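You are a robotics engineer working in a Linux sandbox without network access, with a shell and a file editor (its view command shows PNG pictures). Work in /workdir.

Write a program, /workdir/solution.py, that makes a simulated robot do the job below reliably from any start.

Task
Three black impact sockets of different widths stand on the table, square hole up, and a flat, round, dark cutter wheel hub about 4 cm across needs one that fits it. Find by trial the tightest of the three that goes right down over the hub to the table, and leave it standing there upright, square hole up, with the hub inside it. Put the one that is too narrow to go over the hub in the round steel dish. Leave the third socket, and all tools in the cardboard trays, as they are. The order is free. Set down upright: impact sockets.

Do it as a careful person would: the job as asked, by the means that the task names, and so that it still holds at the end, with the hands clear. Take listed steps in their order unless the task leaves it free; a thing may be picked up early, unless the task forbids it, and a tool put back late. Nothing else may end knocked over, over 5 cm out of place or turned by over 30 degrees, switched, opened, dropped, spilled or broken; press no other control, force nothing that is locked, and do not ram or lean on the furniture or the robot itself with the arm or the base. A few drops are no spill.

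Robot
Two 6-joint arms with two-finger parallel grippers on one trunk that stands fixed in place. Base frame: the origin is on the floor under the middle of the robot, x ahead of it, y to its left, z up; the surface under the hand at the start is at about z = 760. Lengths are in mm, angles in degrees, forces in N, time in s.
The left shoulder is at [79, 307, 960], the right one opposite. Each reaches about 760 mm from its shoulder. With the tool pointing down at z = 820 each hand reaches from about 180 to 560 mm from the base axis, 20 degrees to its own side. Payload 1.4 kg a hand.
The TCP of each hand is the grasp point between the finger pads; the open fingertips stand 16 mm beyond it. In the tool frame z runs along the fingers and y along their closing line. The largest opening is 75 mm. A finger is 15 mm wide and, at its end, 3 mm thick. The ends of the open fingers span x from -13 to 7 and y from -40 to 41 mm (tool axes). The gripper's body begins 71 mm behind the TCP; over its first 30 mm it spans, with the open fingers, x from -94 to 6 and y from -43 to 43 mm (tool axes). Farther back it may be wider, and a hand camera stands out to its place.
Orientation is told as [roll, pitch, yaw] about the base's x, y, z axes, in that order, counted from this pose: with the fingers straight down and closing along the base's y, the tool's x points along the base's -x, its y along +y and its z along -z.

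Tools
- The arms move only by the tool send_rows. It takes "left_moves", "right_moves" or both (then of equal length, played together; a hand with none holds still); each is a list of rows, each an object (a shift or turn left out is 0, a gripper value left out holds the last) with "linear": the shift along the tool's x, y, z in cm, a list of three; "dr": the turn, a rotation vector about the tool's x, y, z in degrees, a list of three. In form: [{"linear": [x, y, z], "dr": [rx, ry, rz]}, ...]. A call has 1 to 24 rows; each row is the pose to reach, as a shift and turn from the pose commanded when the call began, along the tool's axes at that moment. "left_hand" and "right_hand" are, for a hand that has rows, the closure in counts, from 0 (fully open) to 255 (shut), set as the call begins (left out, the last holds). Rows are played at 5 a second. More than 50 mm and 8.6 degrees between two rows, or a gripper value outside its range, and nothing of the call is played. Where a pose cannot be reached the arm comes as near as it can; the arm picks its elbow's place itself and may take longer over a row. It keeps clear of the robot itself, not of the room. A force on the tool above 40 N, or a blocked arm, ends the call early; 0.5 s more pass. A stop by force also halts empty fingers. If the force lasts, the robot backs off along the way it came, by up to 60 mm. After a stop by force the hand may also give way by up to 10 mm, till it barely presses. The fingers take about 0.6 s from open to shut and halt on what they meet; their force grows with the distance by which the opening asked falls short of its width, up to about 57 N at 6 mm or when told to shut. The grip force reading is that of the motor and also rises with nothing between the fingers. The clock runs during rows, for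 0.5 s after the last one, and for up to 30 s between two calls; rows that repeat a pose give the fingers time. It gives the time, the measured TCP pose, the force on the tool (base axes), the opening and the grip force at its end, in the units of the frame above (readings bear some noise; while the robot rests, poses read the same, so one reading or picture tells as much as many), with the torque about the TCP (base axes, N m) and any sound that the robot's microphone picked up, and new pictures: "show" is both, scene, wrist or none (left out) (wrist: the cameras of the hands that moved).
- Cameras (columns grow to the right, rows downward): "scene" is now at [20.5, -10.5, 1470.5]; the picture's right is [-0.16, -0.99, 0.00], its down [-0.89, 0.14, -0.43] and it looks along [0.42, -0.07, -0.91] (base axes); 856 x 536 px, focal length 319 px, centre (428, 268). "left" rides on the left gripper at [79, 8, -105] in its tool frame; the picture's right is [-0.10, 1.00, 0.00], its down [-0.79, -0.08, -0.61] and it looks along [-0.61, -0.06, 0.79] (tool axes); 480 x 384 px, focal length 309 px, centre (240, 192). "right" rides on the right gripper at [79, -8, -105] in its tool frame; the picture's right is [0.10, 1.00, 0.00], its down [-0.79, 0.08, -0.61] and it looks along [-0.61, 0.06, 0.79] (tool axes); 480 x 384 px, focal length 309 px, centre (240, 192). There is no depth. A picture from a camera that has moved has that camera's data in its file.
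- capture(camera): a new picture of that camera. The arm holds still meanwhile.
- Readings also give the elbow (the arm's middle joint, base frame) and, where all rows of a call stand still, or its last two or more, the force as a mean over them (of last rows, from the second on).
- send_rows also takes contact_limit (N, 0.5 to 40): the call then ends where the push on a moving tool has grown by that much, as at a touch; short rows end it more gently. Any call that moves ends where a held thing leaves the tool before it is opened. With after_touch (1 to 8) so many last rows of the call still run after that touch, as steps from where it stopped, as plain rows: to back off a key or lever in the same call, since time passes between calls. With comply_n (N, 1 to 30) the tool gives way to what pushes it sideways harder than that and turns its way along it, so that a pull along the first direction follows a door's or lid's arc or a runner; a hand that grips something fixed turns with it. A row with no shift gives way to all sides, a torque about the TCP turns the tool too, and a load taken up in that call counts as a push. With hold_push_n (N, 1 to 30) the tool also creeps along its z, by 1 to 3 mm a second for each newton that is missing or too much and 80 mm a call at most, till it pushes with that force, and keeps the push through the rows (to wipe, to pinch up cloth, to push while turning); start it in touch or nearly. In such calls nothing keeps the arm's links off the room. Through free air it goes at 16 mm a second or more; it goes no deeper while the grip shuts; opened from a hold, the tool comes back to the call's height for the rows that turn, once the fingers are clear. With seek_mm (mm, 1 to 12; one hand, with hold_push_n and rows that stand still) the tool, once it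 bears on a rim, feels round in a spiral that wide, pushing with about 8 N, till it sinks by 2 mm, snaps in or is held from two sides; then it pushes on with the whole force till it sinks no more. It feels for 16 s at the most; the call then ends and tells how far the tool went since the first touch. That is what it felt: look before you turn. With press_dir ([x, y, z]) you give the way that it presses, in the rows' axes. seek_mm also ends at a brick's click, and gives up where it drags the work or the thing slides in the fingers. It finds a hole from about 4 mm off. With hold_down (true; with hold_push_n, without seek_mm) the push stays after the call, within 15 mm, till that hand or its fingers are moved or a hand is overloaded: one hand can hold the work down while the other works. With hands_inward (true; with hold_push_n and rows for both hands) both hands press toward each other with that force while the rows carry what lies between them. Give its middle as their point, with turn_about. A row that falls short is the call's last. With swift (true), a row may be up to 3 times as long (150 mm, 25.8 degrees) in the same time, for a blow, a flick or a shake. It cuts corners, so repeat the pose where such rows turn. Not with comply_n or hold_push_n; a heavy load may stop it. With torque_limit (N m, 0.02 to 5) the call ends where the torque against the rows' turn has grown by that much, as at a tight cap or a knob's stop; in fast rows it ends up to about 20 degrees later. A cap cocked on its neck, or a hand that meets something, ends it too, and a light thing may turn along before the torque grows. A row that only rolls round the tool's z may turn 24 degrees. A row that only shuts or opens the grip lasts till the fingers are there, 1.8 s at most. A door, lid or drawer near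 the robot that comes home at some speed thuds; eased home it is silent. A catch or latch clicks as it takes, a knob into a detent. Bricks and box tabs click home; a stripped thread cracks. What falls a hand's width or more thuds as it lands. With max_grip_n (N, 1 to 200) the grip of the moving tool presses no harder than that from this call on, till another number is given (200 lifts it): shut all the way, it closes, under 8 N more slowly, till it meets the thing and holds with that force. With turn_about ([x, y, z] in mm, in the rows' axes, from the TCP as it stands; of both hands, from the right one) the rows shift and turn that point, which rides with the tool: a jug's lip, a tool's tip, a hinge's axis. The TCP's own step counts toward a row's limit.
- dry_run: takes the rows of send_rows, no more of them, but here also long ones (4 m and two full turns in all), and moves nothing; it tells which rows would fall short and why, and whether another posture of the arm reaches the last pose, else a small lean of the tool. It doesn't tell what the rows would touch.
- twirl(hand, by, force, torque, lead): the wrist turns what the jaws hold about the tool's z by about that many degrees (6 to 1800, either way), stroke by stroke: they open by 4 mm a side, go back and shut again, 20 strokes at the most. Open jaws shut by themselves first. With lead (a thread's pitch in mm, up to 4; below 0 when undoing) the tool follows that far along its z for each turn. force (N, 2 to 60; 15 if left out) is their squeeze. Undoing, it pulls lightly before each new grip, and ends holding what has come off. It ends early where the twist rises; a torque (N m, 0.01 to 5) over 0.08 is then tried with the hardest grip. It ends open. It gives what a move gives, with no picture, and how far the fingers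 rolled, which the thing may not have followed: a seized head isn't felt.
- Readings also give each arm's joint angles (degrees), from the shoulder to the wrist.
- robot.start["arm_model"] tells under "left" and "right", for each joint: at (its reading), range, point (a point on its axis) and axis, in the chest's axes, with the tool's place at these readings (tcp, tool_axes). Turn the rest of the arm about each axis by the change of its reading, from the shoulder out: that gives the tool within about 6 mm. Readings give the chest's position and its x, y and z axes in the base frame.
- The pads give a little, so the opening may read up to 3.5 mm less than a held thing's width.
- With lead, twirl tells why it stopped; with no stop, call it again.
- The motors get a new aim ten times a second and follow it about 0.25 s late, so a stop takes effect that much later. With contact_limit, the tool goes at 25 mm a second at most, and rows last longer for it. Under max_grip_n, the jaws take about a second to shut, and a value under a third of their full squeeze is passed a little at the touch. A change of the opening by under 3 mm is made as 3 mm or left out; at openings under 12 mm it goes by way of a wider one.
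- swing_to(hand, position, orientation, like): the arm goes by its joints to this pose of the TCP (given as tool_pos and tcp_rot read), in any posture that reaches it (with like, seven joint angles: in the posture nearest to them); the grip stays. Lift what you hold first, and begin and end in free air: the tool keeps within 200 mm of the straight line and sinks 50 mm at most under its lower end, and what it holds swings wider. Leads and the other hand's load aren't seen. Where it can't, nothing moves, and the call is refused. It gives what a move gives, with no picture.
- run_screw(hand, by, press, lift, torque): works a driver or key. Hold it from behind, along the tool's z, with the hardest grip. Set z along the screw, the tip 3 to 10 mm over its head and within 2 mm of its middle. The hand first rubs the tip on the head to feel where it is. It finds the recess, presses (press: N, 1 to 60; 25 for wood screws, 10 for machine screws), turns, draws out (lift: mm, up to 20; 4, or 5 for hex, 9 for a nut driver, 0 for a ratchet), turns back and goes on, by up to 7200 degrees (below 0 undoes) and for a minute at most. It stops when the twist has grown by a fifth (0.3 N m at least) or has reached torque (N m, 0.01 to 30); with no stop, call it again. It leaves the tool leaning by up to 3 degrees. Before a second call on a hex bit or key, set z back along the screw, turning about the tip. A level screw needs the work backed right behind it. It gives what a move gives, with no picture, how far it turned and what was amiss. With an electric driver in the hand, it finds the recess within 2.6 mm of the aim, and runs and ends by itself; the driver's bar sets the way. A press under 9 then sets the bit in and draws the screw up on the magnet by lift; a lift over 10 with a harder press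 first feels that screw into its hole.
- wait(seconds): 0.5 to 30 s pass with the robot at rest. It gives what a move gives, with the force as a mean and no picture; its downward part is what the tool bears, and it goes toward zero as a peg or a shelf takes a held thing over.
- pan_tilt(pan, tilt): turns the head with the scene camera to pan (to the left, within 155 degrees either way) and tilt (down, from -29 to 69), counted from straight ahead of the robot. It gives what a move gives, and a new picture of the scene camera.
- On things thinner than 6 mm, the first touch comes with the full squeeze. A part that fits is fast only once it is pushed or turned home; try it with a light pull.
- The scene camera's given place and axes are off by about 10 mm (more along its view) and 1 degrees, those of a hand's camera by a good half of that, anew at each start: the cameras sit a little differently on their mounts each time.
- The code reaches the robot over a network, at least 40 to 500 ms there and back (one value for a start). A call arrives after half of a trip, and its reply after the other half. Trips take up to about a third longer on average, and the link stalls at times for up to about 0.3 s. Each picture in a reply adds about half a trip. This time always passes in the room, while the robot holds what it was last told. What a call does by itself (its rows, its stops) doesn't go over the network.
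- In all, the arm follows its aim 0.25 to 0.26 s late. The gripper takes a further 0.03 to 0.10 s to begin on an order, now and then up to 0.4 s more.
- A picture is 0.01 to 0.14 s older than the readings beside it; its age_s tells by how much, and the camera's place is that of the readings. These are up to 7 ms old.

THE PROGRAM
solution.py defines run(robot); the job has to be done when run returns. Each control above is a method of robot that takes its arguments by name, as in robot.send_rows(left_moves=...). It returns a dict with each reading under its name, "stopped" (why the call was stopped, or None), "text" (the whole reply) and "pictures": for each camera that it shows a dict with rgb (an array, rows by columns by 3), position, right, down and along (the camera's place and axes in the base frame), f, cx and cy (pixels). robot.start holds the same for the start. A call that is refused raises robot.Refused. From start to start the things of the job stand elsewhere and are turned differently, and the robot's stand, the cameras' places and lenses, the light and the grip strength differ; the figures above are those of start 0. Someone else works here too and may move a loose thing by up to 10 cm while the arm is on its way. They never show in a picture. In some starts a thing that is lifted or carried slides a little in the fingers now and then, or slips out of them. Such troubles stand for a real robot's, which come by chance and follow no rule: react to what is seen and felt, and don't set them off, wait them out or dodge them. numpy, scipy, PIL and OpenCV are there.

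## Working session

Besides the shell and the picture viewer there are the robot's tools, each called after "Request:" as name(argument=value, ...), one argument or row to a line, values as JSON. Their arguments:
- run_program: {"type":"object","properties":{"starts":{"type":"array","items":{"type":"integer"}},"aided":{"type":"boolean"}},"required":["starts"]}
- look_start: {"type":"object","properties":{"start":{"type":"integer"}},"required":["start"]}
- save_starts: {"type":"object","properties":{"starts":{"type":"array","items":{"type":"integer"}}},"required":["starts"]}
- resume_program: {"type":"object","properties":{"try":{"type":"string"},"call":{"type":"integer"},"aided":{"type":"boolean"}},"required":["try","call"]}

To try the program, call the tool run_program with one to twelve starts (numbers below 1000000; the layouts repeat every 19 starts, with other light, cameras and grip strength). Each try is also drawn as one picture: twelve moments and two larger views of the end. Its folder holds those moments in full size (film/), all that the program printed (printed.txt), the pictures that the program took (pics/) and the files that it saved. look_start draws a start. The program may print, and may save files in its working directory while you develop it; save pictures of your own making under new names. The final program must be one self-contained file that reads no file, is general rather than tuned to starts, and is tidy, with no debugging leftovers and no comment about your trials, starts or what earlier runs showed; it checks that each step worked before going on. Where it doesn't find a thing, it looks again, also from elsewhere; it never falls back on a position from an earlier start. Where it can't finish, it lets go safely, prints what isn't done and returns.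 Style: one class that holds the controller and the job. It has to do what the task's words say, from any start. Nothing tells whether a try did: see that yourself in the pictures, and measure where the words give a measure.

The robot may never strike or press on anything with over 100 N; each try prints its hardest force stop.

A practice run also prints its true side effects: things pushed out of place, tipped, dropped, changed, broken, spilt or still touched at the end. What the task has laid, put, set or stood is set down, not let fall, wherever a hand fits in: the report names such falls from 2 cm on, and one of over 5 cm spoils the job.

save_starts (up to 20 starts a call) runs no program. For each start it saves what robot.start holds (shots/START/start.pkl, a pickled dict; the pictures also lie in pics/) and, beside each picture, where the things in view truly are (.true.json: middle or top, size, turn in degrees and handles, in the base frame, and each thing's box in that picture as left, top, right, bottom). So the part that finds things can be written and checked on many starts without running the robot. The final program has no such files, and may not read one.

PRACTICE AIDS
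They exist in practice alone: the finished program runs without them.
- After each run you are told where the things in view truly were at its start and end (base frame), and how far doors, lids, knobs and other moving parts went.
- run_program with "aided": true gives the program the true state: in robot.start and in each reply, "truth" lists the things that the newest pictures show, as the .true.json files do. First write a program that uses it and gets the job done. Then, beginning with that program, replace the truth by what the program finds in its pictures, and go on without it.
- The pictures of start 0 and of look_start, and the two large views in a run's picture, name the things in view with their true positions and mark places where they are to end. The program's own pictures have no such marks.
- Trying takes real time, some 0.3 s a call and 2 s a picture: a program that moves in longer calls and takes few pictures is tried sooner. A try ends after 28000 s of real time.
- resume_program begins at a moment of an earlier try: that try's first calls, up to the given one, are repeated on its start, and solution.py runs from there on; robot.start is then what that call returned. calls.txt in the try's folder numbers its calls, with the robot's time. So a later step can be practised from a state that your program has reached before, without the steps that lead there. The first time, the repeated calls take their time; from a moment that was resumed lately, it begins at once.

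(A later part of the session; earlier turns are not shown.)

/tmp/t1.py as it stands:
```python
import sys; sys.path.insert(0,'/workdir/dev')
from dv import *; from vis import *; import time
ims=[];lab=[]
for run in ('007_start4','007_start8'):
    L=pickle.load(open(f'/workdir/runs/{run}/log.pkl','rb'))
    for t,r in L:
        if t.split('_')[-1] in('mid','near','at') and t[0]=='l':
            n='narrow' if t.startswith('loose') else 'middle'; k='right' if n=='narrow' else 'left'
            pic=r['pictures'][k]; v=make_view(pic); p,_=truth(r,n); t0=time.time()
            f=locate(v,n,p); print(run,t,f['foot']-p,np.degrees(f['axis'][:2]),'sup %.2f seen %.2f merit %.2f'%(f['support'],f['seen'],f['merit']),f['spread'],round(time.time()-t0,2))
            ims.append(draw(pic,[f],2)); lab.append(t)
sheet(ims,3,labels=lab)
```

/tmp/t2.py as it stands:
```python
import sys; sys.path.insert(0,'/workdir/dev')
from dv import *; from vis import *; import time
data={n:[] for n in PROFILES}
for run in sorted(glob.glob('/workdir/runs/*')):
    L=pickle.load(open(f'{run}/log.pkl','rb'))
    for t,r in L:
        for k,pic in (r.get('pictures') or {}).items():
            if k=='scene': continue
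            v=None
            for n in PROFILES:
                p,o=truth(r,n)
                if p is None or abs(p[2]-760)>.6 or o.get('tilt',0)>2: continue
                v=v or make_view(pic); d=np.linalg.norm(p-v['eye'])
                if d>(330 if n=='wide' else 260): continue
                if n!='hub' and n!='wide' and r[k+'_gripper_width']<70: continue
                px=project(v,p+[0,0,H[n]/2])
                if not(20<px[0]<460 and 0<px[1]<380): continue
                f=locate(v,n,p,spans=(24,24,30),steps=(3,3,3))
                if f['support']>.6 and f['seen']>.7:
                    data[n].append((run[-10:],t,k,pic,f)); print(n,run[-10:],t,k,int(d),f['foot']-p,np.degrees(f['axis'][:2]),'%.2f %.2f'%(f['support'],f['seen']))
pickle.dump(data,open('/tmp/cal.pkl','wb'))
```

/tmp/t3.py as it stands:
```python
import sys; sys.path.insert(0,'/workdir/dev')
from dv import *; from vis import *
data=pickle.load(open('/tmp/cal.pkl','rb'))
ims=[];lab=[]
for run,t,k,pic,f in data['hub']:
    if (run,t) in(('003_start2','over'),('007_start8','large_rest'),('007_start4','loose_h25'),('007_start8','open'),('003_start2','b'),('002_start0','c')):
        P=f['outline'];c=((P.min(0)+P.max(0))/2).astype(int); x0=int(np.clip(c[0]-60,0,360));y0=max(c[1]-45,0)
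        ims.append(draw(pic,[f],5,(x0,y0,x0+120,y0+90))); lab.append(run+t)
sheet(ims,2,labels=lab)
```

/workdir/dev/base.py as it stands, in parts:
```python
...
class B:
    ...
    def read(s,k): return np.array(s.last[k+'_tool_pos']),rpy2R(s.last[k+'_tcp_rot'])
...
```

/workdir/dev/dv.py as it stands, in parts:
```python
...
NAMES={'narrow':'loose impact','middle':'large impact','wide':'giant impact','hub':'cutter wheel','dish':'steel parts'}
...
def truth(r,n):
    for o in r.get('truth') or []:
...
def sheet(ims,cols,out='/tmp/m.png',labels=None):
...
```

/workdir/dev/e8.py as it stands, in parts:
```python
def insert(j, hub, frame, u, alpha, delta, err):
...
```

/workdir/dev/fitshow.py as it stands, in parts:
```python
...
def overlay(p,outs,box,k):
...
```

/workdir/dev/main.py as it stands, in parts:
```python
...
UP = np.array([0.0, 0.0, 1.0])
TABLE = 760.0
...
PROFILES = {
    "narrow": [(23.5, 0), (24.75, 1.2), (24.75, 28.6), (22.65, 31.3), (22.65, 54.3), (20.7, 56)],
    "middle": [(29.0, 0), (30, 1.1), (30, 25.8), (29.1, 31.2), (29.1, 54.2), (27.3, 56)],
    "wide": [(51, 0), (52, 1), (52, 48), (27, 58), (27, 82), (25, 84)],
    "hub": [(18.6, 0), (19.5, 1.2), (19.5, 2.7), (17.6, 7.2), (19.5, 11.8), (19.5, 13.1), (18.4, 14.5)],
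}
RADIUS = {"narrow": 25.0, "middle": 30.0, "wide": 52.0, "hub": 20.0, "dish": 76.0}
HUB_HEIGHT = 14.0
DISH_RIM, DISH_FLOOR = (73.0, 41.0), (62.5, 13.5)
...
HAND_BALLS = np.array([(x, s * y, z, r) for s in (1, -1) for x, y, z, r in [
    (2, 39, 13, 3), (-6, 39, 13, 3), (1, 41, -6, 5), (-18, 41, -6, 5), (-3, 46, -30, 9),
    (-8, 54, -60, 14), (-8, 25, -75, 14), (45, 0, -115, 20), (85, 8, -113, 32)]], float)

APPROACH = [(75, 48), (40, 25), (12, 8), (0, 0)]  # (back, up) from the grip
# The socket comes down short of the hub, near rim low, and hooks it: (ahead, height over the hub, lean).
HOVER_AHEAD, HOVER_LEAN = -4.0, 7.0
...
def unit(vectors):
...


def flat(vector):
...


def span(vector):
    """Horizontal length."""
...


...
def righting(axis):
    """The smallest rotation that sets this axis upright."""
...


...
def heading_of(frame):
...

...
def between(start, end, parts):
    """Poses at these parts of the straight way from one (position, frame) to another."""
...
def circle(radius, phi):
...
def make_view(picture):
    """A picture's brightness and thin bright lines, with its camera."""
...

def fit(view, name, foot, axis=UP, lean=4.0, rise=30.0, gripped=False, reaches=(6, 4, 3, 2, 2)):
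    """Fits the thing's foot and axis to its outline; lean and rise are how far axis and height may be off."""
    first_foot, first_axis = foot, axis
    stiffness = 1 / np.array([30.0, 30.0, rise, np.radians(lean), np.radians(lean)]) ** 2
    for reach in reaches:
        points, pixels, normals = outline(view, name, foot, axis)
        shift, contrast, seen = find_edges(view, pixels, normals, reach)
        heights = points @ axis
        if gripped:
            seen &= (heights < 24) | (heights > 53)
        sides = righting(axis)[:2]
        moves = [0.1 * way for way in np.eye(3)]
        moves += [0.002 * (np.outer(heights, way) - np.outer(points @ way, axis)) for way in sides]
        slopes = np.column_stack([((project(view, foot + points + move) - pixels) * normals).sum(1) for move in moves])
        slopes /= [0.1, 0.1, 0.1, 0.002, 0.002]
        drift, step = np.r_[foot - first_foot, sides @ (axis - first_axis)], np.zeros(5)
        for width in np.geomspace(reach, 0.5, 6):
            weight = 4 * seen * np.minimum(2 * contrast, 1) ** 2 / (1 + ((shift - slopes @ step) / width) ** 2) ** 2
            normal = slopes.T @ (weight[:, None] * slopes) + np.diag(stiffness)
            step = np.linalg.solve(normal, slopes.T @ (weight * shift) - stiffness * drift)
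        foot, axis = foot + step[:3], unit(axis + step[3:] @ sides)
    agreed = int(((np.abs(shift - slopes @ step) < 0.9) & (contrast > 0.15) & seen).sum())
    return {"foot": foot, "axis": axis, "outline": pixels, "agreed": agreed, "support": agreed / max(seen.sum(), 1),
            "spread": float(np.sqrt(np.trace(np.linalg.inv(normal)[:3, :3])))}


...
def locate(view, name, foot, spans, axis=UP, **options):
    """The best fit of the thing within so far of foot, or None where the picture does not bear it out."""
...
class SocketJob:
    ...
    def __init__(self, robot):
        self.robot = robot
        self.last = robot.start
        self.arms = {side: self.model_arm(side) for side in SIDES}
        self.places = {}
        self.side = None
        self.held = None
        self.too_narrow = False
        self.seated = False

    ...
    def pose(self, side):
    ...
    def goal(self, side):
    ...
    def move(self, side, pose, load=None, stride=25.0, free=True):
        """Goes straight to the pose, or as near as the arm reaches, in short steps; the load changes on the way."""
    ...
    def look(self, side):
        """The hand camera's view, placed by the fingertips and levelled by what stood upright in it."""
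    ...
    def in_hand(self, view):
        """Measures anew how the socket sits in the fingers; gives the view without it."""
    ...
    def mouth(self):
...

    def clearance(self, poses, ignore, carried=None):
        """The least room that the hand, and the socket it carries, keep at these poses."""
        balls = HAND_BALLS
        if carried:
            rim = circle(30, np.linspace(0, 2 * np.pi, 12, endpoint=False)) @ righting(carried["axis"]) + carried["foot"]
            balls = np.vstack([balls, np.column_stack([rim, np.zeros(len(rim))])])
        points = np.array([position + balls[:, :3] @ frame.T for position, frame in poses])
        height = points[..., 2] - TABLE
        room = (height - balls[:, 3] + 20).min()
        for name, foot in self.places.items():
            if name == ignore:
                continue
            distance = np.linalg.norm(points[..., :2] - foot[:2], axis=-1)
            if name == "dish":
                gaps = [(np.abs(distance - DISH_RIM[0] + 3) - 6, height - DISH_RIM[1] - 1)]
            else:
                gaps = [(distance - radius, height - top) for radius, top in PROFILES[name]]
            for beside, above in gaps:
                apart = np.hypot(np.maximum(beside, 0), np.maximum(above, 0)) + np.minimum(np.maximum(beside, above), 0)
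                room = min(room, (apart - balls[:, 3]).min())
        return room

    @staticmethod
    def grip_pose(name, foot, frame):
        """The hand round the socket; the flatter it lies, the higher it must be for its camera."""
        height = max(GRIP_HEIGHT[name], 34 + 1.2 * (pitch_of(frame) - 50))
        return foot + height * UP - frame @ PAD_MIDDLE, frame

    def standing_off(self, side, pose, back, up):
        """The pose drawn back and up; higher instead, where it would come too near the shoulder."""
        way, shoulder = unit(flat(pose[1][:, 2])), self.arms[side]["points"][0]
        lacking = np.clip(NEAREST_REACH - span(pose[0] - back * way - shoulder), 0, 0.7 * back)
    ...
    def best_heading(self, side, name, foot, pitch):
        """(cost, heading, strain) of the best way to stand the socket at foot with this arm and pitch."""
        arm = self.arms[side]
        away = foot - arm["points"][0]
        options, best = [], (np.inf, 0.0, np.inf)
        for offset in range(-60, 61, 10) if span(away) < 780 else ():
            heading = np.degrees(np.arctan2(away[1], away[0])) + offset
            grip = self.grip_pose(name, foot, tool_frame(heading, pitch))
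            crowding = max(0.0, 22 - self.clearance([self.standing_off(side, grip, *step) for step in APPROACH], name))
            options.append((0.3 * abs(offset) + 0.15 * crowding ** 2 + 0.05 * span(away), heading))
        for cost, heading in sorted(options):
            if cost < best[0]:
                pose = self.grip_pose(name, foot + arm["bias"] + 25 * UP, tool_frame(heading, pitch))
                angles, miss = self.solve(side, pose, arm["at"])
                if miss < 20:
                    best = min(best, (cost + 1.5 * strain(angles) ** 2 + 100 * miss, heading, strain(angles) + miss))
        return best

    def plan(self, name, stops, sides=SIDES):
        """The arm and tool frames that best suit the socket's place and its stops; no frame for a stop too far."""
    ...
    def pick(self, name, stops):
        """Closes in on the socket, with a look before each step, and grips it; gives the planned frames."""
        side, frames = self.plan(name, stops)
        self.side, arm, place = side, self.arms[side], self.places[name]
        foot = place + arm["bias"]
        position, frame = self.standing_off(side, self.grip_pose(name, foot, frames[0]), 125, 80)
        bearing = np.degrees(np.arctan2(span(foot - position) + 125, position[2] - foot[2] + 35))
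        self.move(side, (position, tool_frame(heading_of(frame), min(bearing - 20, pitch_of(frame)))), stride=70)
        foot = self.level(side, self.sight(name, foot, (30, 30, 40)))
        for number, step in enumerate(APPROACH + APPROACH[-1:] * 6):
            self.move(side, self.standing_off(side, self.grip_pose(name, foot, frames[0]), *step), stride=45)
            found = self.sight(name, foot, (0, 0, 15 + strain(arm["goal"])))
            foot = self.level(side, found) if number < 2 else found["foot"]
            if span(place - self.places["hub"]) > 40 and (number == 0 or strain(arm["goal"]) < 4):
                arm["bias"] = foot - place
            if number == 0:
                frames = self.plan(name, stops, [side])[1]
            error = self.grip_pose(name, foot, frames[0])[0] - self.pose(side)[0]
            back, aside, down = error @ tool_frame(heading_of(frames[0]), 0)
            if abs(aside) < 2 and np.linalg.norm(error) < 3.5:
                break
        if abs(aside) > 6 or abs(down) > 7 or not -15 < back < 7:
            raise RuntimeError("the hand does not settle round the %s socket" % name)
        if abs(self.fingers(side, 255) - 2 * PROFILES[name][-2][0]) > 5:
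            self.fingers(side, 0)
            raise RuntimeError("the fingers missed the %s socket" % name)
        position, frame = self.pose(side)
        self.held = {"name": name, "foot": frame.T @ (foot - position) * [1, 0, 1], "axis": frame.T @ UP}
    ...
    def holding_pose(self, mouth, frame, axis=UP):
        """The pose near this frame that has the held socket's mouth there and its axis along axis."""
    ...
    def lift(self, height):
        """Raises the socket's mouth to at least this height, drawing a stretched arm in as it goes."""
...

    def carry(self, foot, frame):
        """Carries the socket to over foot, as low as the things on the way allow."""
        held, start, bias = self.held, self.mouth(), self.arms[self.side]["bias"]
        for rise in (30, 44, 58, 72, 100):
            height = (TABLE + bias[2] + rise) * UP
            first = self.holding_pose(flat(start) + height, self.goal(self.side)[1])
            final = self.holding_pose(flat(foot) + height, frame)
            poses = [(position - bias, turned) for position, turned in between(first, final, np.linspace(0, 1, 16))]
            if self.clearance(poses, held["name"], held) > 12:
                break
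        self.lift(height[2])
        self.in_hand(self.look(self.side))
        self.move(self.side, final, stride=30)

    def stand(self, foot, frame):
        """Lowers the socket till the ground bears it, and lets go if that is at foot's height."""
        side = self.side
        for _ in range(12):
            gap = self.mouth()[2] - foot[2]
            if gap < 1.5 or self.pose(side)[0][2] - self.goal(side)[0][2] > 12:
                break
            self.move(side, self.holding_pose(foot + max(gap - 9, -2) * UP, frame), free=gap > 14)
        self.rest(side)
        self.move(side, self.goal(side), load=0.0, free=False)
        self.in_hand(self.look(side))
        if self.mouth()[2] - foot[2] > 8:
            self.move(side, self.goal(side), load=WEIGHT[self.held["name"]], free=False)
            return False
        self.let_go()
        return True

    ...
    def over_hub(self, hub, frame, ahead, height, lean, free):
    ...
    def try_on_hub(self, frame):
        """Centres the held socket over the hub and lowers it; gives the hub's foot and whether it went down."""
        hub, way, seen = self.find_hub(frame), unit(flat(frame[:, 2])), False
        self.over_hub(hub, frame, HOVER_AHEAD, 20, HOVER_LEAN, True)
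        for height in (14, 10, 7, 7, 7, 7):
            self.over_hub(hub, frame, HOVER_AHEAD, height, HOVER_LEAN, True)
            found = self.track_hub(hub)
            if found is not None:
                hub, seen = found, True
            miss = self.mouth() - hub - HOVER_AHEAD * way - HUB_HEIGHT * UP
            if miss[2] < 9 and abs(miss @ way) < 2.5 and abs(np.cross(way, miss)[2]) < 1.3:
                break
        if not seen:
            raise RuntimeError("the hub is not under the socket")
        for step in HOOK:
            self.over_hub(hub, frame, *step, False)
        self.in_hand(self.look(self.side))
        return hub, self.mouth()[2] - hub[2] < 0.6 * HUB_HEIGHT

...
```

```bash
cd /workdir; cat dev/slips.py; cat dev/dv.py; cat dev/show.py; cat dev/fitshow.py; cat dev/sum.py; ls runs | tr '\n' ' '; du -sh runs
```

```text
import sys; sys.path.insert(0,'/workdir/dev')
from dv import *
np.set_printoptions(precision=1,floatmode='fixed')
for run in sorted(glob.glob('/workdir/runs/'+sys.argv[1])):
    try: L=pickle.load(open(run+'/log.pkl','rb'))
    except Exception: continue
    for side in('left','right'):
        prev=None;pi=None
        for i,(t,r) in enumerate(L):
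            if side+'_grasp_force' not in r: continue
            if prev is not None and prev[side+'_grasp_force']>30 and 30<prev[side+'_gripper_width']<70 and r[side+'_grasp_force']<30 and r.get('call')!='send_rows':
                print('==',run[-12:],side,i,t[-50:])
                k=0
                for j in range(max(0,i-4),min(len(L),i+5)):
                    tt,q=L[j]
                    if side+'_tool_pos' in q: print('  ',j,q['call'][:5],'t%.1f'%q['t'],np.array(q[side+'_tool_pos']),'p%.1f'%-q[side+'_tcp_rot'][1],'w',q[side+'_gripper_width'],'g',q[side+'_grasp_force'],np.array(q[side+'_contact_force']),q['stopped'] or '',q.get('sound') or '')
                    else:
                        print('  ',j,'true',[(n,truth(q,n)[0],truth(q,n)[1].get('tilt')) for n in('narrow','middle') if truth(q,n)[0] is not None])
            prev=r
import pickle,numpy as np,sys,cv2,glob
sys.path.insert(0,'/workdir/dev')
from PIL import Image
np.set_printoptions(suppress=True,linewidth=200,precision=2)
NAMES={'narrow':'loose impact','middle':'large impact','wide':'giant impact','hub':'cutter wheel','dish':'steel parts'}
H={'narrow':56,'middle':56,'wide':84,'hub':14,'dish':42}
def truth(r,n):
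    for o in r.get('truth') or []:
        if o['name'].startswith(NAMES[n]) and 'centre' in o: return np.array(o['centre'])-[0,0,H[n]/2],o
    return None,None
def draw(pic,fits,k=3,box=None,gamma=.6):
    a=(255*(np.array(pic['rgb'])/255.)**gamma).astype('uint8')
    if box is None:
        P=np.vstack([f['outline'] for f in fits]); c=((P.min(0)+P.max(0))/2).astype(int); h=int(200/k)
        x0=int(np.clip(c[0]-h,0,a.shape[1]-2*h));y0=int(np.clip(c[1]-h,0,a.shape[0]-2*h)); box=(x0,y0,x0+2*h,y0+2*h)
    a=cv2.resize(a[box[1]:box[3],box[0]:box[2]],None,fx=k,fy=k,interpolation=cv2.INTER_CUBIC)
    for f in fits:
        z,px,n,sh,res,ag,seen,w=f['dbg']
        for p,g,s in zip(px,ag,seen):
            q=((p-box[:2]+.5)*k-.5)
            cv2.circle(a,(int(round(q[0])),int(round(q[1]))),1,(0,255,0) if g else (255,0,0) if s else (0,100,255),-1)
    return a
def sheet(ims,cols,out='/tmp/m.png',labels=None):
    h=max(i.shape[0] for i in ims);w=max(i.shape[1] for i in ims)
    W=np.zeros((h*((len(ims)+cols-1)//cols),w*cols,3),'uint8')
    for j,i in enumerate(ims):
        i=i.copy()
        if labels: cv2.putText(i,labels[j],(3,14),0,.45,(255,255,0),1)
        W[j//cols*h:j//cols*h+i.shape[0],j%cols*w:j%cols*w+i.shape[1]]=i
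    Image.fromarray(W).save(out)
# usage: show.py run cols scale idx... ; shows logged pictures by log index
import sys; sys.path.insert(0,'/workdir/dev')
from dv import *
run=glob.glob('/workdir/runs/'+sys.argv[1])[0]; L=pickle.load(open(run+'/log.pkl','rb')); cols=int(sys.argv[2]); k=float(sys.argv[3])
ims=[];lab=[]
idx=[]
for a in sys.argv[4:]:
    if '-' in a: x,y=map(int,a.split('-')); idx+=[i for i in range(x,min(y+1,len(L))) if L[i][1].get('pictures')]
    else: idx.append(int(a))
for i in idx:
    for c,p in L[i][1]['pictures'].items():
        a=(255*(np.array(p['rgb'])/255.)**.6).astype('uint8'); ims.append(cv2.resize(a,None,fx=k,fy=k,interpolation=cv2.INTER_AREA if k<1 else cv2.INTER_CUBIC)); lab.append('%d %s'%(i,L[i][0][-30:]))
sheet(ims,cols,labels=lab)
import sys; sys.path.insert(0,'/workdir/dev')
from dv import *; import main as M
def view_of(r):
    p=list(r['pictures'].values())[0]; return dict(M.make_view(p),**r['view']),p
def overlay(p,outs,box,k):
    a=(255*(np.array(p['rgb'])/255.)**.6).astype('uint8')[box[1]:box[3],box[0]:box[2]]; a=cv2.resize(a,None,fx=k,fy=k,interpolation=cv2.INTER_CUBIC)
    for o,c in zip(outs,[(0,255,0),(255,0,0),(0,150,255)]):
        for q in (o-box[:2]+.5)*k-.5: cv2.circle(a,(int(round(q[0])),int(round(q[1]))),1,c,-1)
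    return a
def true_hub(r):
    h=r['held']; pos,fr=r['pose']; mouth=pos+fr@h['foot']; ax=fr@h['axis']; a,b=truth(r,h['name'])[0],truth(r,'hub')[0]
    return None if a is None or b is None else mouth-(a+28*(M.UP-ax)-b)
if __name__=='__main__':
    L=pickle.load(open(glob.glob('runs/'+sys.argv[1])[0]+'/log.pkl','rb')); ims=[]
    for i in map(int,sys.argv[2:]):
        r=L[i][1]; v,p=view_of(r); t=true_hub(r)
        ims.append(overlay(p,[M.outline(v,'hub',t)[1]] if t is not None else [],np.array([140,0,340,90]),2.5))
    sheet(ims,3,labels=sys.argv[2:])
import sys,re,glob
keys=sys.argv[2].split(',') if len(sys.argv)>2 else ('EXC','trial','picked')
for f in sorted(glob.glob('runs/'+sys.argv[1]+'/notes.txt')):
    print('==',f[5:-10]); last=None
    for l in open(f):
        if any(k in l for k in keys):
            l=re.sub(r'  +',' ',l.rstrip()).replace('[ ','[').replace('RuntimeError',''); l=re.sub(r'eye \[[^]]*\] ','',l)
            if l.split(' ',3)[-1]!=last: print(l[:150])
            last=l.split(' ',3)[-1]
002_start0 003_start0 003_start2 004_start8 005_start2 006_start8 007_start4 007_start8 008_start19 008_start20 008_start21 008_start22 008_start24 008_start25 008_start28 008_start31 008_start33 008_start34 008_start35 008_start37 009_start0 009_start4 010_start0 010_start11 010_start2 010_start6 010_start8 010_start9 011_start2 012_start0 012_start4 013_start0 013_start2 014_start1 014_start10 014_start3 014_start5 014_start6 014_start7 014_start8 014_start9 015_start10 015_start12 015_start13 015_start14 015_start15 015_start16 015_start17 015_start18 015_start21 015_start27 015_start5 015_start8 016_start27 017_start15 017_start21 017_start27 017_start40 017_start46 017_start8 018_start46 019_start46 020_start46 021_start10 022_start10 022_start11 022_start16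 022_start3 022_start7 2.8G	runs
```

```bash
cd /workdir; python dev/slips.py '01[5-7]*' 2>&1 | cut -c1-220 | head -50; nproc; free -g
```

```text
== /015_start14 right 33 /try_on_hub/find_hub/carry/move/swing
   29 swing t33.0 [560.0 -86.2 834.6] p50.3 w 47.9 g 57.1 [-0.9 -0.3 -6.4]  
   30 swing t34.1 [561.5 -85.3 849.5] p50.7 w 47.9 g 56.7 [ 0.4  0.5 -8.3]  
   31 true [('narrow', array([562.0, -99.0, 786.0]), 0), ('middle', array([540.0, 120.0, 760.0]), 0)]
   32 swing t35.6 [541.7 -66.6 849.9] p50.5 w 47.9 g 56.9 [ 7.1  3.7 -7.2]  
   33 swing t36.7 [529.3 -38.0 877.4] p55.4 w 49.0 g 0.1 [ 3.8  2.3 -1.4]  
   34 wait t38.2 [533.3 -35.9 883.6] p56.9 w 0.0 g 44.1 [-1.5 -1.6 -1.1]  
   35 swing t39.0 [533.2 -36.1 883.1] p56.8 w 0.0 g 43.3 [-0.8 -0.9 -0.5] stopped (right hand): the held thing left the tool; the commanded pose is now the measured one 
   36 swing t40.1 [516.0 -47.5 889.8] p56.6 w 0.0 g 43.9 [ 6.0  4.7 -2.1]  
   37 swing t41.1 [499.5 -59.3 899.2] p56.5 w 0.0 g 43.8 [ 5.4  4.3 -1.1]  
== /017_start46 right 45 /try_on_hub/find_hub/carry/move/swing
   41 true [('narrow', array([ 701.0, -154.0,  788.0]), 2), ('middle', array([690.0,  70.0, 760.0]), 0)]
   42 swing t40.3 [ 710.0 -140.3  820.7] p49.5 w 45.6 g 49.8 [11.7  3.4 -6.2]  
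   43 swing t41.1 [ 700.2 -135.9  813.0] p48.7 w 45.6 g 49.8 [15.9  3.4 -6.2]  
   44 swing t42.0 [ 683.2 -120.9  814.3] p48.6 w 45.6 g 49.6 [ 6.8  2.0 -6.5]  
   45 swing t42.8 [ 672.2 -106.6  821.4] p50.0 w 46.0 g 0.1 [ 4.5  1.8 -5.1]  
   46 wait t44.1 [ 690.5 -100.3  862.4] p56.6 w 0.0 g 38.8 [ 1.5  0.8 -2.2]  
   47 send_ t46.0 [ 691.0 -100.5  863.4] p56.9 w 74.5 g 0.0 [ 3.0  0.7 -0.9]  
   48 swing t46.9 [ 673.4 -107.4  881.5] p57.1 w 74.5 g 0.1 [ 8.2  3.1 -0.5]  
   49 swing t47.7 [ 652.6 -114.2  899.2] p56.9 w 74.5 g 0.1 [10.6  2.6 -0.7]  
2
               total        used        free      shared  buff/cache   available
Mem:               3           0           2           0           1           3
Swap:              0           0           0
```

```bash
cd /workdir; grep -h -n "locate\|EXC" runs/022_start16/notes.txt | sed -n '/ 4[0-9][0-9] /p' | cut -c1-150 | head -12; grep -h "locate\|EXC" runs/022_start3/notes.txt | sed -n '/^2[3-5][0-9] /p' | cut -c1-150 | head -12; cat > dev/sightset.py <<'EOF'
# collects all logged sightings (with truth) into one pickle for offline tests
import sys; sys.path.insert(0,'/workdir/dev')
from dv import *; import re
out=[]
for run in sorted(glob.glob('/workdir/runs/'+sys.argv[1])):
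    try: L=pickle.load(open(run+'/log.pkl','rb'))
    except Exception: continue
    for l in open(run+'/notes.txt'):
        m=re.match(r'\s*(\d+)\s+\S+\s+locate (\w+) (\w+)',l)
        if not m: continue
        i=int(m.group(1)); t,r=L[i]
        if 'pick' not in t or 'view' not in r or r.get('held') or truth(r,m.group(2))[0] is None: continue
        if truth(r,m.group(2))[1].get('tilt',0)>5: continue
        p=list(r['pictures'].values())[0]
        p=dict(p,rgb=cv2.imencode('.png',np.array(p['rgb']))[1])
        out.append(dict(run=run[-11:].lstrip('/'),i=i,name=m.group(2),ok=m.group(3)=='d',pic=p,view=r['view'],true={n:truth(r,n)[0] for n in NAMES}))
pickle.dump(out,open('/tmp/sights.pkl','wb')); print(len(out),sum(not o['ok'] for o in out))
EOF
python dev/sightset.py '0[12][0-9]*'; ls -la /tmp/sights.pkl
```

```text
237 301.6   locate middle d [ 7.7 -6.0  5.8] ax [-3.2 -0.8] sup 0.86 n 103 true [541.0 262.0 760.0]
241 306.3   locate middle d [-0.2  3.6  2.0] ax [-0.5 -0.4] sup 0.88 n 105 true [541.0 262.0 760.0]
244 309.7   locate middle d [-1.3  0.7 -0.1] ax [3.8 1.1] sup 0.72 n 86 true [541.0 262.0 760.0]
247 313.2   locate middle d [-0.0  0.9 -0.9] ax [-3.8 -1.2] sup 0.95 n 114 true [541.0 262.0 760.0]
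250 316.4   locate middle none true [541.0 262.0 760.0]
250 316.4 EXC /pick RuntimeError('the middle socket is not where it was')
692 29
-rw-r--r-- 1 agent agent 177735675 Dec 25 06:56 /tmp/sights.pkl
```

```bash
cd /workdir; cat > dev/sighttest.py <<'EOF'
import sys; sys.path.insert(0,'/workdir/dev')
from dv import *; import main as M
from fitshow import overlay
S=pickle.load(open('/tmp/sights.pkl','rb'))
def vw(s):
    p=dict(s['pic'],rgb=cv2.imdecode(s['pic']['rgb'],1)); return dict(M.make_view(p),**s['view']),p
if __name__=='__main__':
    ims=[];lab=[]
    for a in sys.argv[1:]:
        run,i=a.split(':'); s=[s for s in S if s['run'].endswith(run) and s['i']==int(i)][-1]
        v,p=vw(s); f=M.locate(v,s['name'],s['true'][s['name']],(30,30,40))
        ims.append(overlay(p,[f['outline']] if f else [],np.array([80,0,400,256]),1.5)); lab.append(a+(' %.2f %s'%(f['support'],np.degrees(f['axis'][:2]).round(1)) if f else ' none'))
    sheet(ims,3,labels=lab)
EOF
python - <<'EOF'
import pickle
S=pickle.load(open('/tmp/sights.pkl','rb'))
print([(s['run'],s['i'],s['name']) for s in S if not s['ok']])
EOF
python dev/sighttest.py 022_start3:241 022_start3:244 022_start3:250 022_start16:434 022_start16:437 022_start11:86
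```

```text
[('010_start6', 9, 'narrow'), ('010_start8', 11, 'narrow'), ('010_start8', 33, 'narrow'), ('010_start8', 44, 'narrow'), ('010_start8', 70, 'narrow'), ('010_start9', 92, 'middle'), ('014_start1', 16, 'narrow'), ('014_start6', 20, 'narrow'), ('015_start13', 21, 'narrow'), ('015_start15', 20, 'narrow'), ('015_start21', 53, 'narrow'), ('017_start15', 22, 'narrow'), ('017_start21', 22, 'narrow'), ('017_start27', 21, 'narrow'), ('017_start8', 21, 'narrow'), ('022_start11', 20, 'narrow'), ('022_start11', 86, 'narrow'), ('022_start11', 109, 'narrow'), ('022_start11', 132, 'narrow'), ('022_start11', 155, 'narrow'), ('022_start11', 178, 'narrow'), ('022_start11', 201, 'narrow'), ('022_start11', 224, 'narrow'), ('022_start11', 247, 'narrow'), ('022_start11', 270, 'narrow'), ('022_start16', 437, 'middle'), ('022_start3', 19, 'middle'), ('022_start3', 250, 'middle'), ('022_start7', 20, 'narrow')]
```

View /tmp/m.png

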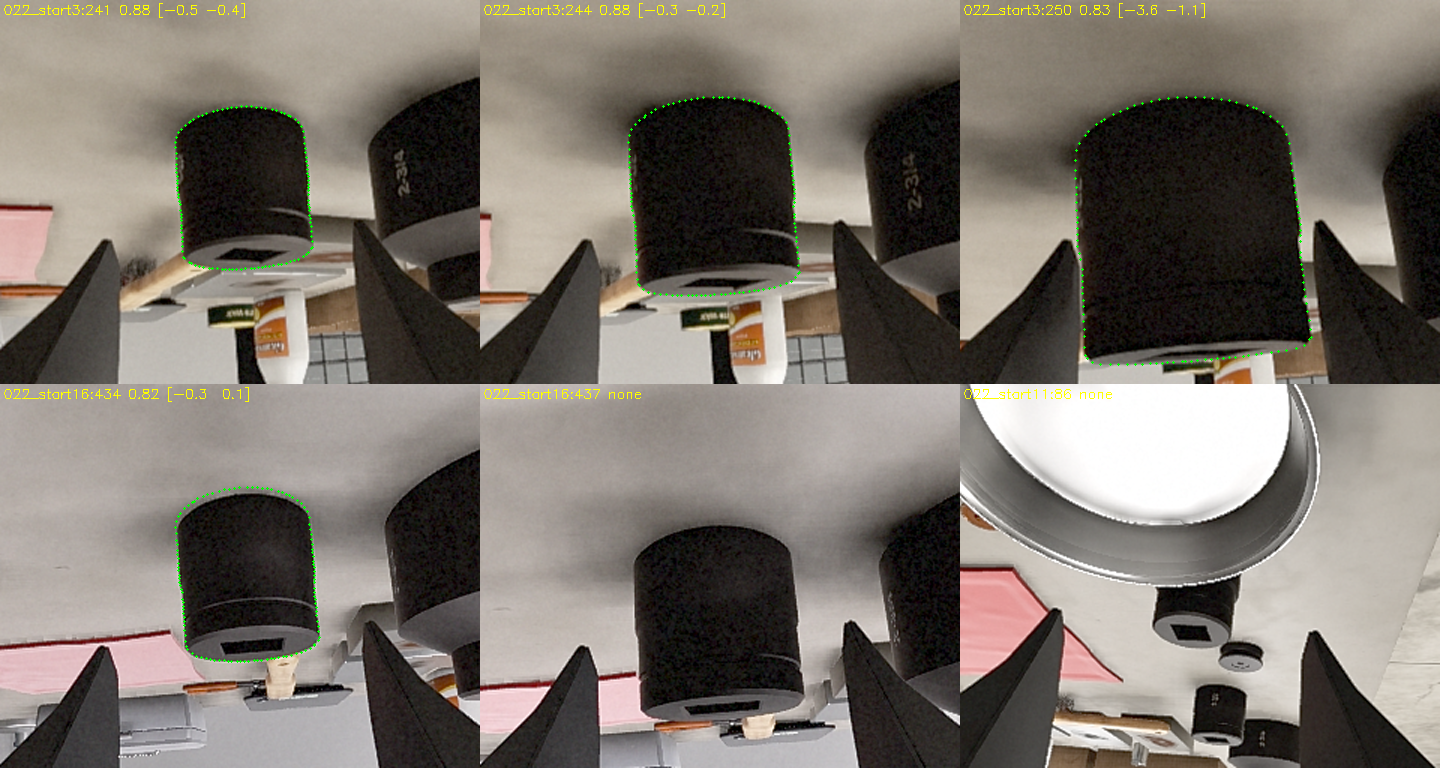

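```bash
cd /workdir; cat > dev/sightref.py <<'EOF'
import sys; sys.path.insert(0,'/workdir/dev')
from sighttest import *; import time
from multiprocessing import Pool
cv2.setNumThreads(1)
def ref(k):
    s=S[k]; v,p=vw(s); n=s['name']; rs=np.random.RandomState(k)
    f=M.locate(v,n,s['true'][n],(30,30,40))
    if f is None: f=M.locate(v,n,s['true'][n]+[2,2,1],(30,30,40))
    if f is None: return None
    for _ in range(6):
        g=M.fit(v,n,f['foot']+rs.randn(3)*1.5,f['axis'] if _%2 else M.UP,reaches=(8,6,4,3,2,2))
        if g['agreed']*g['support']**2>f['agreed']*f['support']**2: f=g
    return f
if __name__=='__main__':
    t=time.time(); R=Pool(2).map(ref,range(len(S)),8); pickle.dump(R,open('/tmp/sightref.pkl','wb')); print(time.time()-t)
    sup=np.array([r['support'] if r else 0 for r in R]); print(np.histogram(sup,[0,.1,.7,.8,.85,.9,.95,1.01])[0])
    print([(s['run'],s['i'],round(x,2)) for s,x in zip(S,sup) if x<.8])
EOF
OMP_NUM_THREADS=1 OPENBLAS_NUM_THREADS=1 python dev/sightref.py
```

```text
73.93533992767334
[ 10   4  33  63 129 117 336]
[('010_start8', 22, np.float64(0.76)), ('010_start8', 44, np.float64(0.76)), ('014_start1', 36, np.float64(0.79)), ('014_start1', 38, np.float64(0.78)), ('014_start10', 100, np.float64(0.75)), ('014_start3', 25, np.float64(0.79)), ('014_start5', 22, np.float64(0.79)), ('014_start6', 44, np.float64(0.77)), ('015_start10', 96, np.float64(0.76)), ('015_start14', 59, np.float64(0.77)), ('015_start14', 152, np.float64(0.72)), ('015_start17', 104, np.float64(0.75)), ('015_start17', 106, np.float64(0.78)), ('015_start18', 37, np.float64(0.79)), ('015_start5', 23, np.float64(0.77)), ('017_start27', 207, np.float64(0.76)), ('017_start8', 254, np.float64(0.72)), ('017_start8', 267, np.float64(0.79)), ('017_start8', 299, np.float64(0.77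)), ('017_start8', 306, np.float64(0.74)), ('017_start8', 309, np.float64(0.73)), ('022_start11', 86, np.float64(0.0)), ('022_start11', 109, np.float64(0.0)), ('022_start11', 132, np.float64(0.0)), ('022_start11', 155, np.float64(0.0)), ('022_start11', 178, np.float64(0.0)), ('022_start11', 201, np.float64(0.0)), ('022_start11', 224, np.float64(0.0)), ('022_start11', 247, np.float64(0.0)), ('022_start11', 270, np.float64(0.0)), ('022_start16', 23, np.float64(0.79)), ('022_start16', 67, np.float64(0.79)), ('022_start16', 108, np.float64(0.78)), ('022_start16', 191, np.float64(0.78)), ('022_start16', 273, np.float64(0.75)), ('022_start16', 398, np.float64(0.76)), ('022_start16', 437, np.float64(0.0)), ('022_start3', 119, np.float64(0.72)), ('022_start3', 122, np.float64(0.64)), ('022_start3', 128, np.float64(0.78)), ('022_start3', 160, np.float64(0.72)), ('022_start3', 163, np.float64(0.68)), ('022_start3', 203, np.float64(0.63)), ('022_start3', 355, np.float64(0.68)), ('022_start3', 397, np.float64(0.75)), ('022_start3', 400, np.float64(0.78)), ('022_start7', 88, np.float64(0.79))]
```

```bash
cd /workdir; python dev/sighttest.py 022_start3:122 022_start3:203 015_start14:152 017_start8:254 014_start10:100 022_start16:273
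```

```text
(no output)
```

View /tmp/m.png

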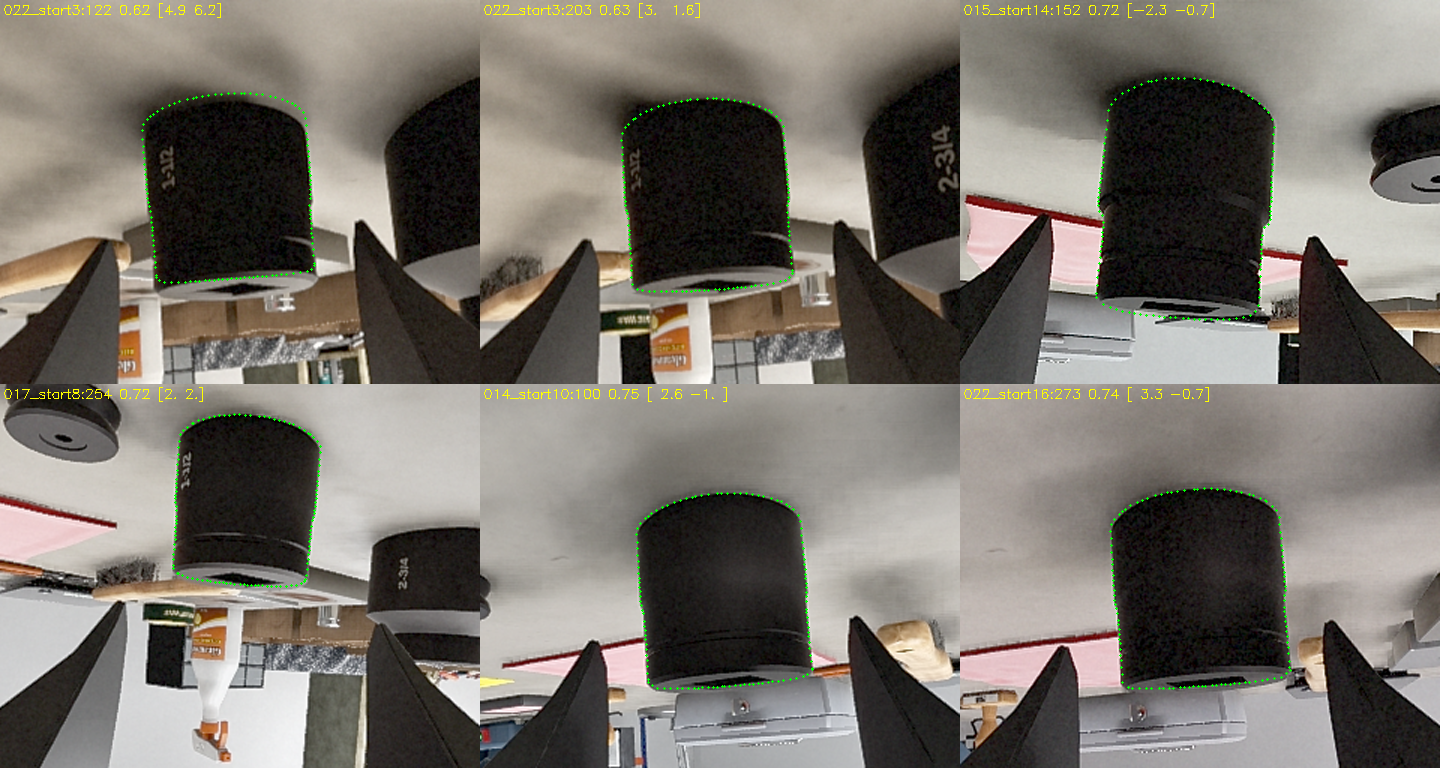

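```bash
cd /workdir; cp dev/main.py dev/main_v3.py; cat > dev/sightbench.py <<'EOF'
import sys; sys.path.insert(0,'/workdir/dev')
from sighttest import *; import time, importlib
from multiprocessing import Pool
cv2.setNumThreads(1)
N=importlib.import_module(sys.argv[1])
R=pickle.load(open('/tmp/sightref.pkl','rb'))
def one(k):
    s=S[k]; v,p=vw(s); n=s['name']; rs=np.random.RandomState(k)
    if R[k] is None: return None
    t=time.time()
    f=N.locate(v,n,R[k]['foot']+rs.randn(3)*4,(0,0,15),M.unit(R[k]['axis']+np.r_[rs.randn(2)*.025,0]))
    if f is None: return None
    raw=M.make_view(p); T=raw['axes'].T@v['axes']
    return dict(ax=T@f['axis'],foot=raw['eye']+T@(f['foot']-v['eye'])-s['true'][n],sup=f['support'],t=time.time()-t,rng=np.linalg.norm(f['foot']-v['eye']))
if __name__=='__main__':
    O=Pool(2).map(one,range(len(S)),8)
    print('none',sum(o is None for o,r in zip(O,R) if r is not None),'time %.2f'%np.mean([o['t'] for o in O if o]),'support pct',np.percentile([o['sup'] for o in O if o],[0,1,5,50]))
    D=[]
    for k in range(1,len(S)):
        a,b=S[k-1],S[k]
        if a['run']==b['run'] and 0<b['i']-a['i']<7 and O[k] and O[k-1] and np.abs(a['true'][a['name']]-b['true'][a['name']]).max()<1.5:
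            D.append((np.degrees(np.linalg.norm(O[k]['ax']-O[k-1]['ax'])),np.linalg.norm(O[k]['foot']-O[k-1]['foot']),O[k-1]['rng'],k))
    D=np.array(D)
    for nm,m in(('far',D[:,2]>230),('near',D[:,2]<=230)):
        print(nm,m.sum(),'axis',np.percentile(D[m,0],[50,90,95,99,100]),'foot',np.percentile(D[m,1],[50,90,95,99,100]))
    print([(S[int(k)]['run'],S[int(k)]['i'],round(float(a),1)) for a,_,_,k in D[np.argsort(-D[:,0])[:8]]])
EOF
export OMP_NUM_THREADS=1 OPENBLAS_NUM_THREADS=1; python dev/sightbench.py main_v3
python - <<'EOF'
s=open('/workdir/dev/main.py').read()
s=s.replace('''def fit(view, name, foot, axis=UP, lean=4.0, rise=30.0, gripped=False, reaches=(6, 4, 3, 2, 2)):
    """Fits the thing's foot and axis to its outline; lean and rise are how far axis and height may be off."""''','''def fit(view, name, foot, axis=UP, lean=4.0, rise=30.0, gripped=False, reaches=(9, 6, 4, 3, 2, 2)):
    """Fits the thing's foot and axis to its outline; lean and rise are how far axis and height may be off.
    A socket's lit top has misleading edges, so that part counts only once the fit is close."""''')
s=s.replace('''            seen &= (heights < 24) | (heights > 53)
''','''            seen &= (heights < 24) | (heights > 53)
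        elif reach > 2 and np.sum(seen & (heights < 5)) > 10:
            seen &= heights < 53
''')
open('/workdir/dev/t1.py','w').write(s)
EOF
python dev/sightbench.py t1
```

```text
none 0 time 0.06 support pct [0.63 0.72 0.78 0.94]
far 144 axis [0.47 1.95 2.91 3.8  4.44] foot [3.22 6.23 7.07 8.56 9.56]
near 392 axis [0.45 2.52 3.37 4.36 6.32] foot [ 1.89  4.52  5.48 18.75 41.44]
[('022_start7', 88, 6.3), ('010_start8', 70, 5.7), ('022_start7', 91, 4.7), ('022_start16', 398, 4.5), ('022_start3', 119, 4.4), ('010_start8', 38, 4.3), ('014_start1', 38, 4.3), ('022_start3', 166, 4.2)]
none 0 time 0.07 support pct [0.62 0.72 0.79 0.94]
far 144 axis [0.44 0.96 1.19 2.4  3.44] foot [ 3.21  6.26  7.14  9.04 10.39]
near 392 axis [0.35 1.33 1.81 3.45 5.47] foot [ 1.82  4.39  5.14 18.95 42.48]
[('010_start8', 70, 5.5), ('010_start8', 16, 4.3), ('010_start8', 11, 4.1), ('010_start8', 38, 4.0), ('022_start16', 434, 3.4), ('010_start8', 60, 3.4), ('010_start8', 68, 3.2), ('022_start3', 125, 2.9)]
```

```bash
cd /workdir; export OMP_NUM_THREADS=1 OPENBLAS_NUM_THREADS=1
sed 's/elif reach > 2 and np.sum/elif reach > 0 and np.sum/' dev/t1.py > dev/t2.py; python dev/sightbench.py t2
sed 's/reaches=(9, 6, 4, 3, 2, 2)/reaches=(12, 8, 5, 3, 3, 2)/' dev/t1.py > dev/t3.py; python dev/sightbench.py t3
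```

```text
none 0 time 0.07 support pct [0.64 0.76 0.82 0.97]
far 144 axis [0.49 0.97 1.02 1.24 2.89] foot [3.33 6.31 7.13 9.29 9.98]
near 392 axis [0.25 0.77 1.   4.4  5.98] foot [ 1.83  4.42  5.47 19.66 42.7 ]
[('010_start8', 70, 6.0), ('010_start8', 16, 4.8), ('010_start8', 11, 4.7), ('010_start8', 33, 4.6), ('010_start8', 38, 4.4), ('022_start16', 434, 2.9), ('010_start8', 44, 2.5), ('010_start8', 22, 2.1)]
none 1 time 0.07 support pct [0.65 0.69 0.78 0.94]
far 144 axis [0.42 0.94 1.17 2.02 3.52] foot [ 3.22  6.21  7.1   9.02 10.39]
near 390 axis [0.36 1.26 1.69 4.05 5.4 ] foot [ 1.83  4.39  5.17 19.35 42.47]
[('010_start8', 70, 5.4), ('010_start8', 38, 4.4), ('010_start8', 33, 4.2), ('010_start8', 16, 4.1), ('010_start8', 11, 4.0), ('022_start16', 434, 3.5), ('010_start8', 68, 2.8), ('014_start3', 25, 2.5)]
```

```bash
cd /workdir; export OMP_NUM_THREADS=1 OPENBLAS_NUM_THREADS=1; cat > /tmp/b.py <<'EOF'
import sys; sys.path.insert(0,'/workdir/dev')
from sighttest import *; import t2
R=pickle.load(open('/tmp/sightref.pkl','rb')); D={}
for s,r in zip(S,R):
    if not r or r['support']<.97: continue
    v,p=vw(s); f=t2.fit(v,s['name'],r['foot'],r['axis']); w=M.unit(M.flat(r['foot']-v['eye'])); B=np.array([w,np.cross(M.UP,w),M.UP])
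    D.setdefault((s['name'],int(np.linalg.norm(r['foot']-v['eye'])>230)),[]).append(np.r_[B@(f['foot']-r['foot']),np.degrees(B[:2]@(f['axis']-r['axis']))])
for k,d in D.items(): print(k,len(d),np.mean(d,0),np.std(d,0))
EOF
python /tmp/b.py
```

```text
('narrow', 1) 89 [ 0.4  -0.   -0.09 -0.53  0.01] [0.13 0.01 0.17 0.34 0.03]
('middle', 1) 51 [ 0.26 -0.01 -0.15 -0.1   0.02] [0.13 0.02 0.19 0.41 0.04]
('middle', 0) 55 [ 0.15 -0.    0.05 -0.34  0.01] [0.09 0.02 0.1  0.26 0.04]
('narrow', 0) 62 [ 0.24 -0.    0.15 -0.83  0.01] [0.27 0.02 0.11 0.49 0.03]
```

```bash
cd /workdir; python - <<'EOF'
s=open('dev/main.py').read()
def rep(a,b):
    global s
    assert s.count(a)==1,(s.count(a),a)
    s=s.replace(a,b)
rep('''def fit(view, name, foot, axis=UP, lean=4.0, rise=30.0, gripped=False, reaches=(6, 4, 3, 2, 2)):
    """Fits the thing's foot and axis to its outline; lean and rise are how far axis and height may be off."""''','''def fit(view, name, foot, axis=UP, lean=4.0, rise=30.0, gripped=False, reaches=(9, 6, 4, 3, 2, 2)):
    """Fits the thing's foot and axis to its outline; lean and rise are how far axis and height may be off.
    A socket's lit top has misleading edges: it counts only where the sides or the foot are hidden."""''')
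rep('''            seen &= (heights < 24) | (heights > 53)
''','''            seen &= (heights < 24) | (heights > 53)
        elif np.sum(seen & (heights < 5)) > 10:
            seen &= heights < 53
''')
rep('''        self.places = {}
        self.side = None
''','''        self.places = {}
        self.approaches = []  # (side, place, heading) of each try to pick a socket up
        self.side = None
''')
a=s.index('    def clearance(self'); b=s.index('    @staticmethod\n    def grip_pose')
s=s[:a]+'''    def room(self, points, radii, ignore):
        """The least room between these balls and the things on the table."""
        height = points[..., 2] - TABLE
        room = (height - radii + 20).min()
        for name, foot in self.places.items():
            if name == ignore:
                continue
            distance = np.linalg.norm(points[..., :2] - foot[:2], axis=-1)
            if name == "dish":
                gaps = [(np.abs(distance - DISH_RIM[0] + 3) - 6, height - DISH_RIM[1] - 1)]
            else:
                gaps = [(distance - radius, height - top) for radius, top in PROFILES[name]]
            for beside, above in gaps:
                apart = np.hypot(np.maximum(beside, 0), np.maximum(above, 0)) + np.minimum(np.maximum(beside, above), 0)
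                room = min(room, (apart - radii).min())
        return room

    def clearance(self, poses, ignore, balls=HAND_BALLS):
        """The least room that the hand keeps at these poses."""
        return self.room(np.array([position + balls[:, :3] @ frame.T for position, frame in poses]), balls[:, 3], ignore)

    def least_rise(self, pose):
        """How far above this pose the hand and its socket keep clear of everything."""
        held, position = self.held, pose[0] - self.arms[self.side]["bias"]
        rim = circle(RADIUS[held["name"]], np.linspace(0, 2 * np.pi, 16)) @ righting(held["axis"]) + held["foot"]
        balls = np.vstack([HAND_BALLS, np.column_stack([rim, np.zeros(len(rim))])])
        for rise in range(LOW_CARRY, 100, 3):
            if self.clearance([(position + rise * UP, pose[1])], held["name"], balls) > 11:
                break
        return rise

'''+s[b:]
rep('''            options.append((0.3 * abs(offset) + 0.15 * crowding ** 2 + 0.05 * span(away), heading))
''','''            sight_line = foot + np.outer(np.arange(0, 100, 8), 0.45 * UP - unit(flat(grip[1][:, 2])))
            hidden = self.room(sight_line - 25 * unit(flat(grip[1][:, 2])), 0, name) < 2
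            tries = sum(side == other and span(foot - place) < 20 and abs(heading - before) < 15
                        for other, place, before in self.approaches)
            options.append((0.3 * abs(offset) + 0.05 * span(away) + 0.15 * crowding ** 2 + 80 * hidden + 40 * tries,
                            heading))
''')
rep('''            if number == 0:
                frames = self.plan(name, stops, [side])[1]
''','''            if number == 0:
                self.approaches.pop()
                frames = self.plan(name, stops, [side])[1]
                self.approaches.append((side, place, heading_of(frames[0])))
''')
rep('''        foot = place + arm["bias"]
        position, frame = self.standing_off''','''        self.approaches.append((side, place, heading_of(frames[0])))
        foot = place + arm["bias"]
        position, frame = self.standing_off''')
a=s.index('    def carry(self'); b=s.index('    def stand(self')
s=s[:a]+'''    def carry(self, foot, frame):
        """Carries the socket to over foot, low over the table till something on the way calls for more."""
        side, ground = self.side, TABLE + self.arms[self.side]["bias"][2]
        self.lift(ground + LOW_CARRY)
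        self.in_hand(self.look(side))
        first = self.holding_pose(flat(self.mouth()) + ground * UP, self.goal(side)[1])
        final = self.holding_pose(flat(foot) + ground * UP, frame)
        poses = between(first, final, np.linspace(0, 1, int(span(final[0] - first[0]) / 28) + 2))
        rises = np.maximum.accumulate([self.least_rise(pose) for pose in poses + poses[-1:]])
        for (position, turned), rise in zip(poses, rises[1:]):
            self.move(side, (position + rise * UP, turned), stride=35)

'''+s[b:]
rep('''        self.over_hub(hub, frame, HOVER_AHEAD, 20, HOVER_LEAN, True)
        for height in (14, 10, 7, 7, 7, 7):
''','''        self.lift(hub[2] + HUB_HEIGHT + 13)
        for height in (13, 10, 7, 7, 7, 7):
''')
rep('''APPROACH = [''','''LOW_CARRY = 14
APPROACH = [''')
open('dev/main.py','w').write(s)
EOF
cat dev/main.py dev/wrap.py > solution.py; python -c "import solution"
```

```text
(no output)
```

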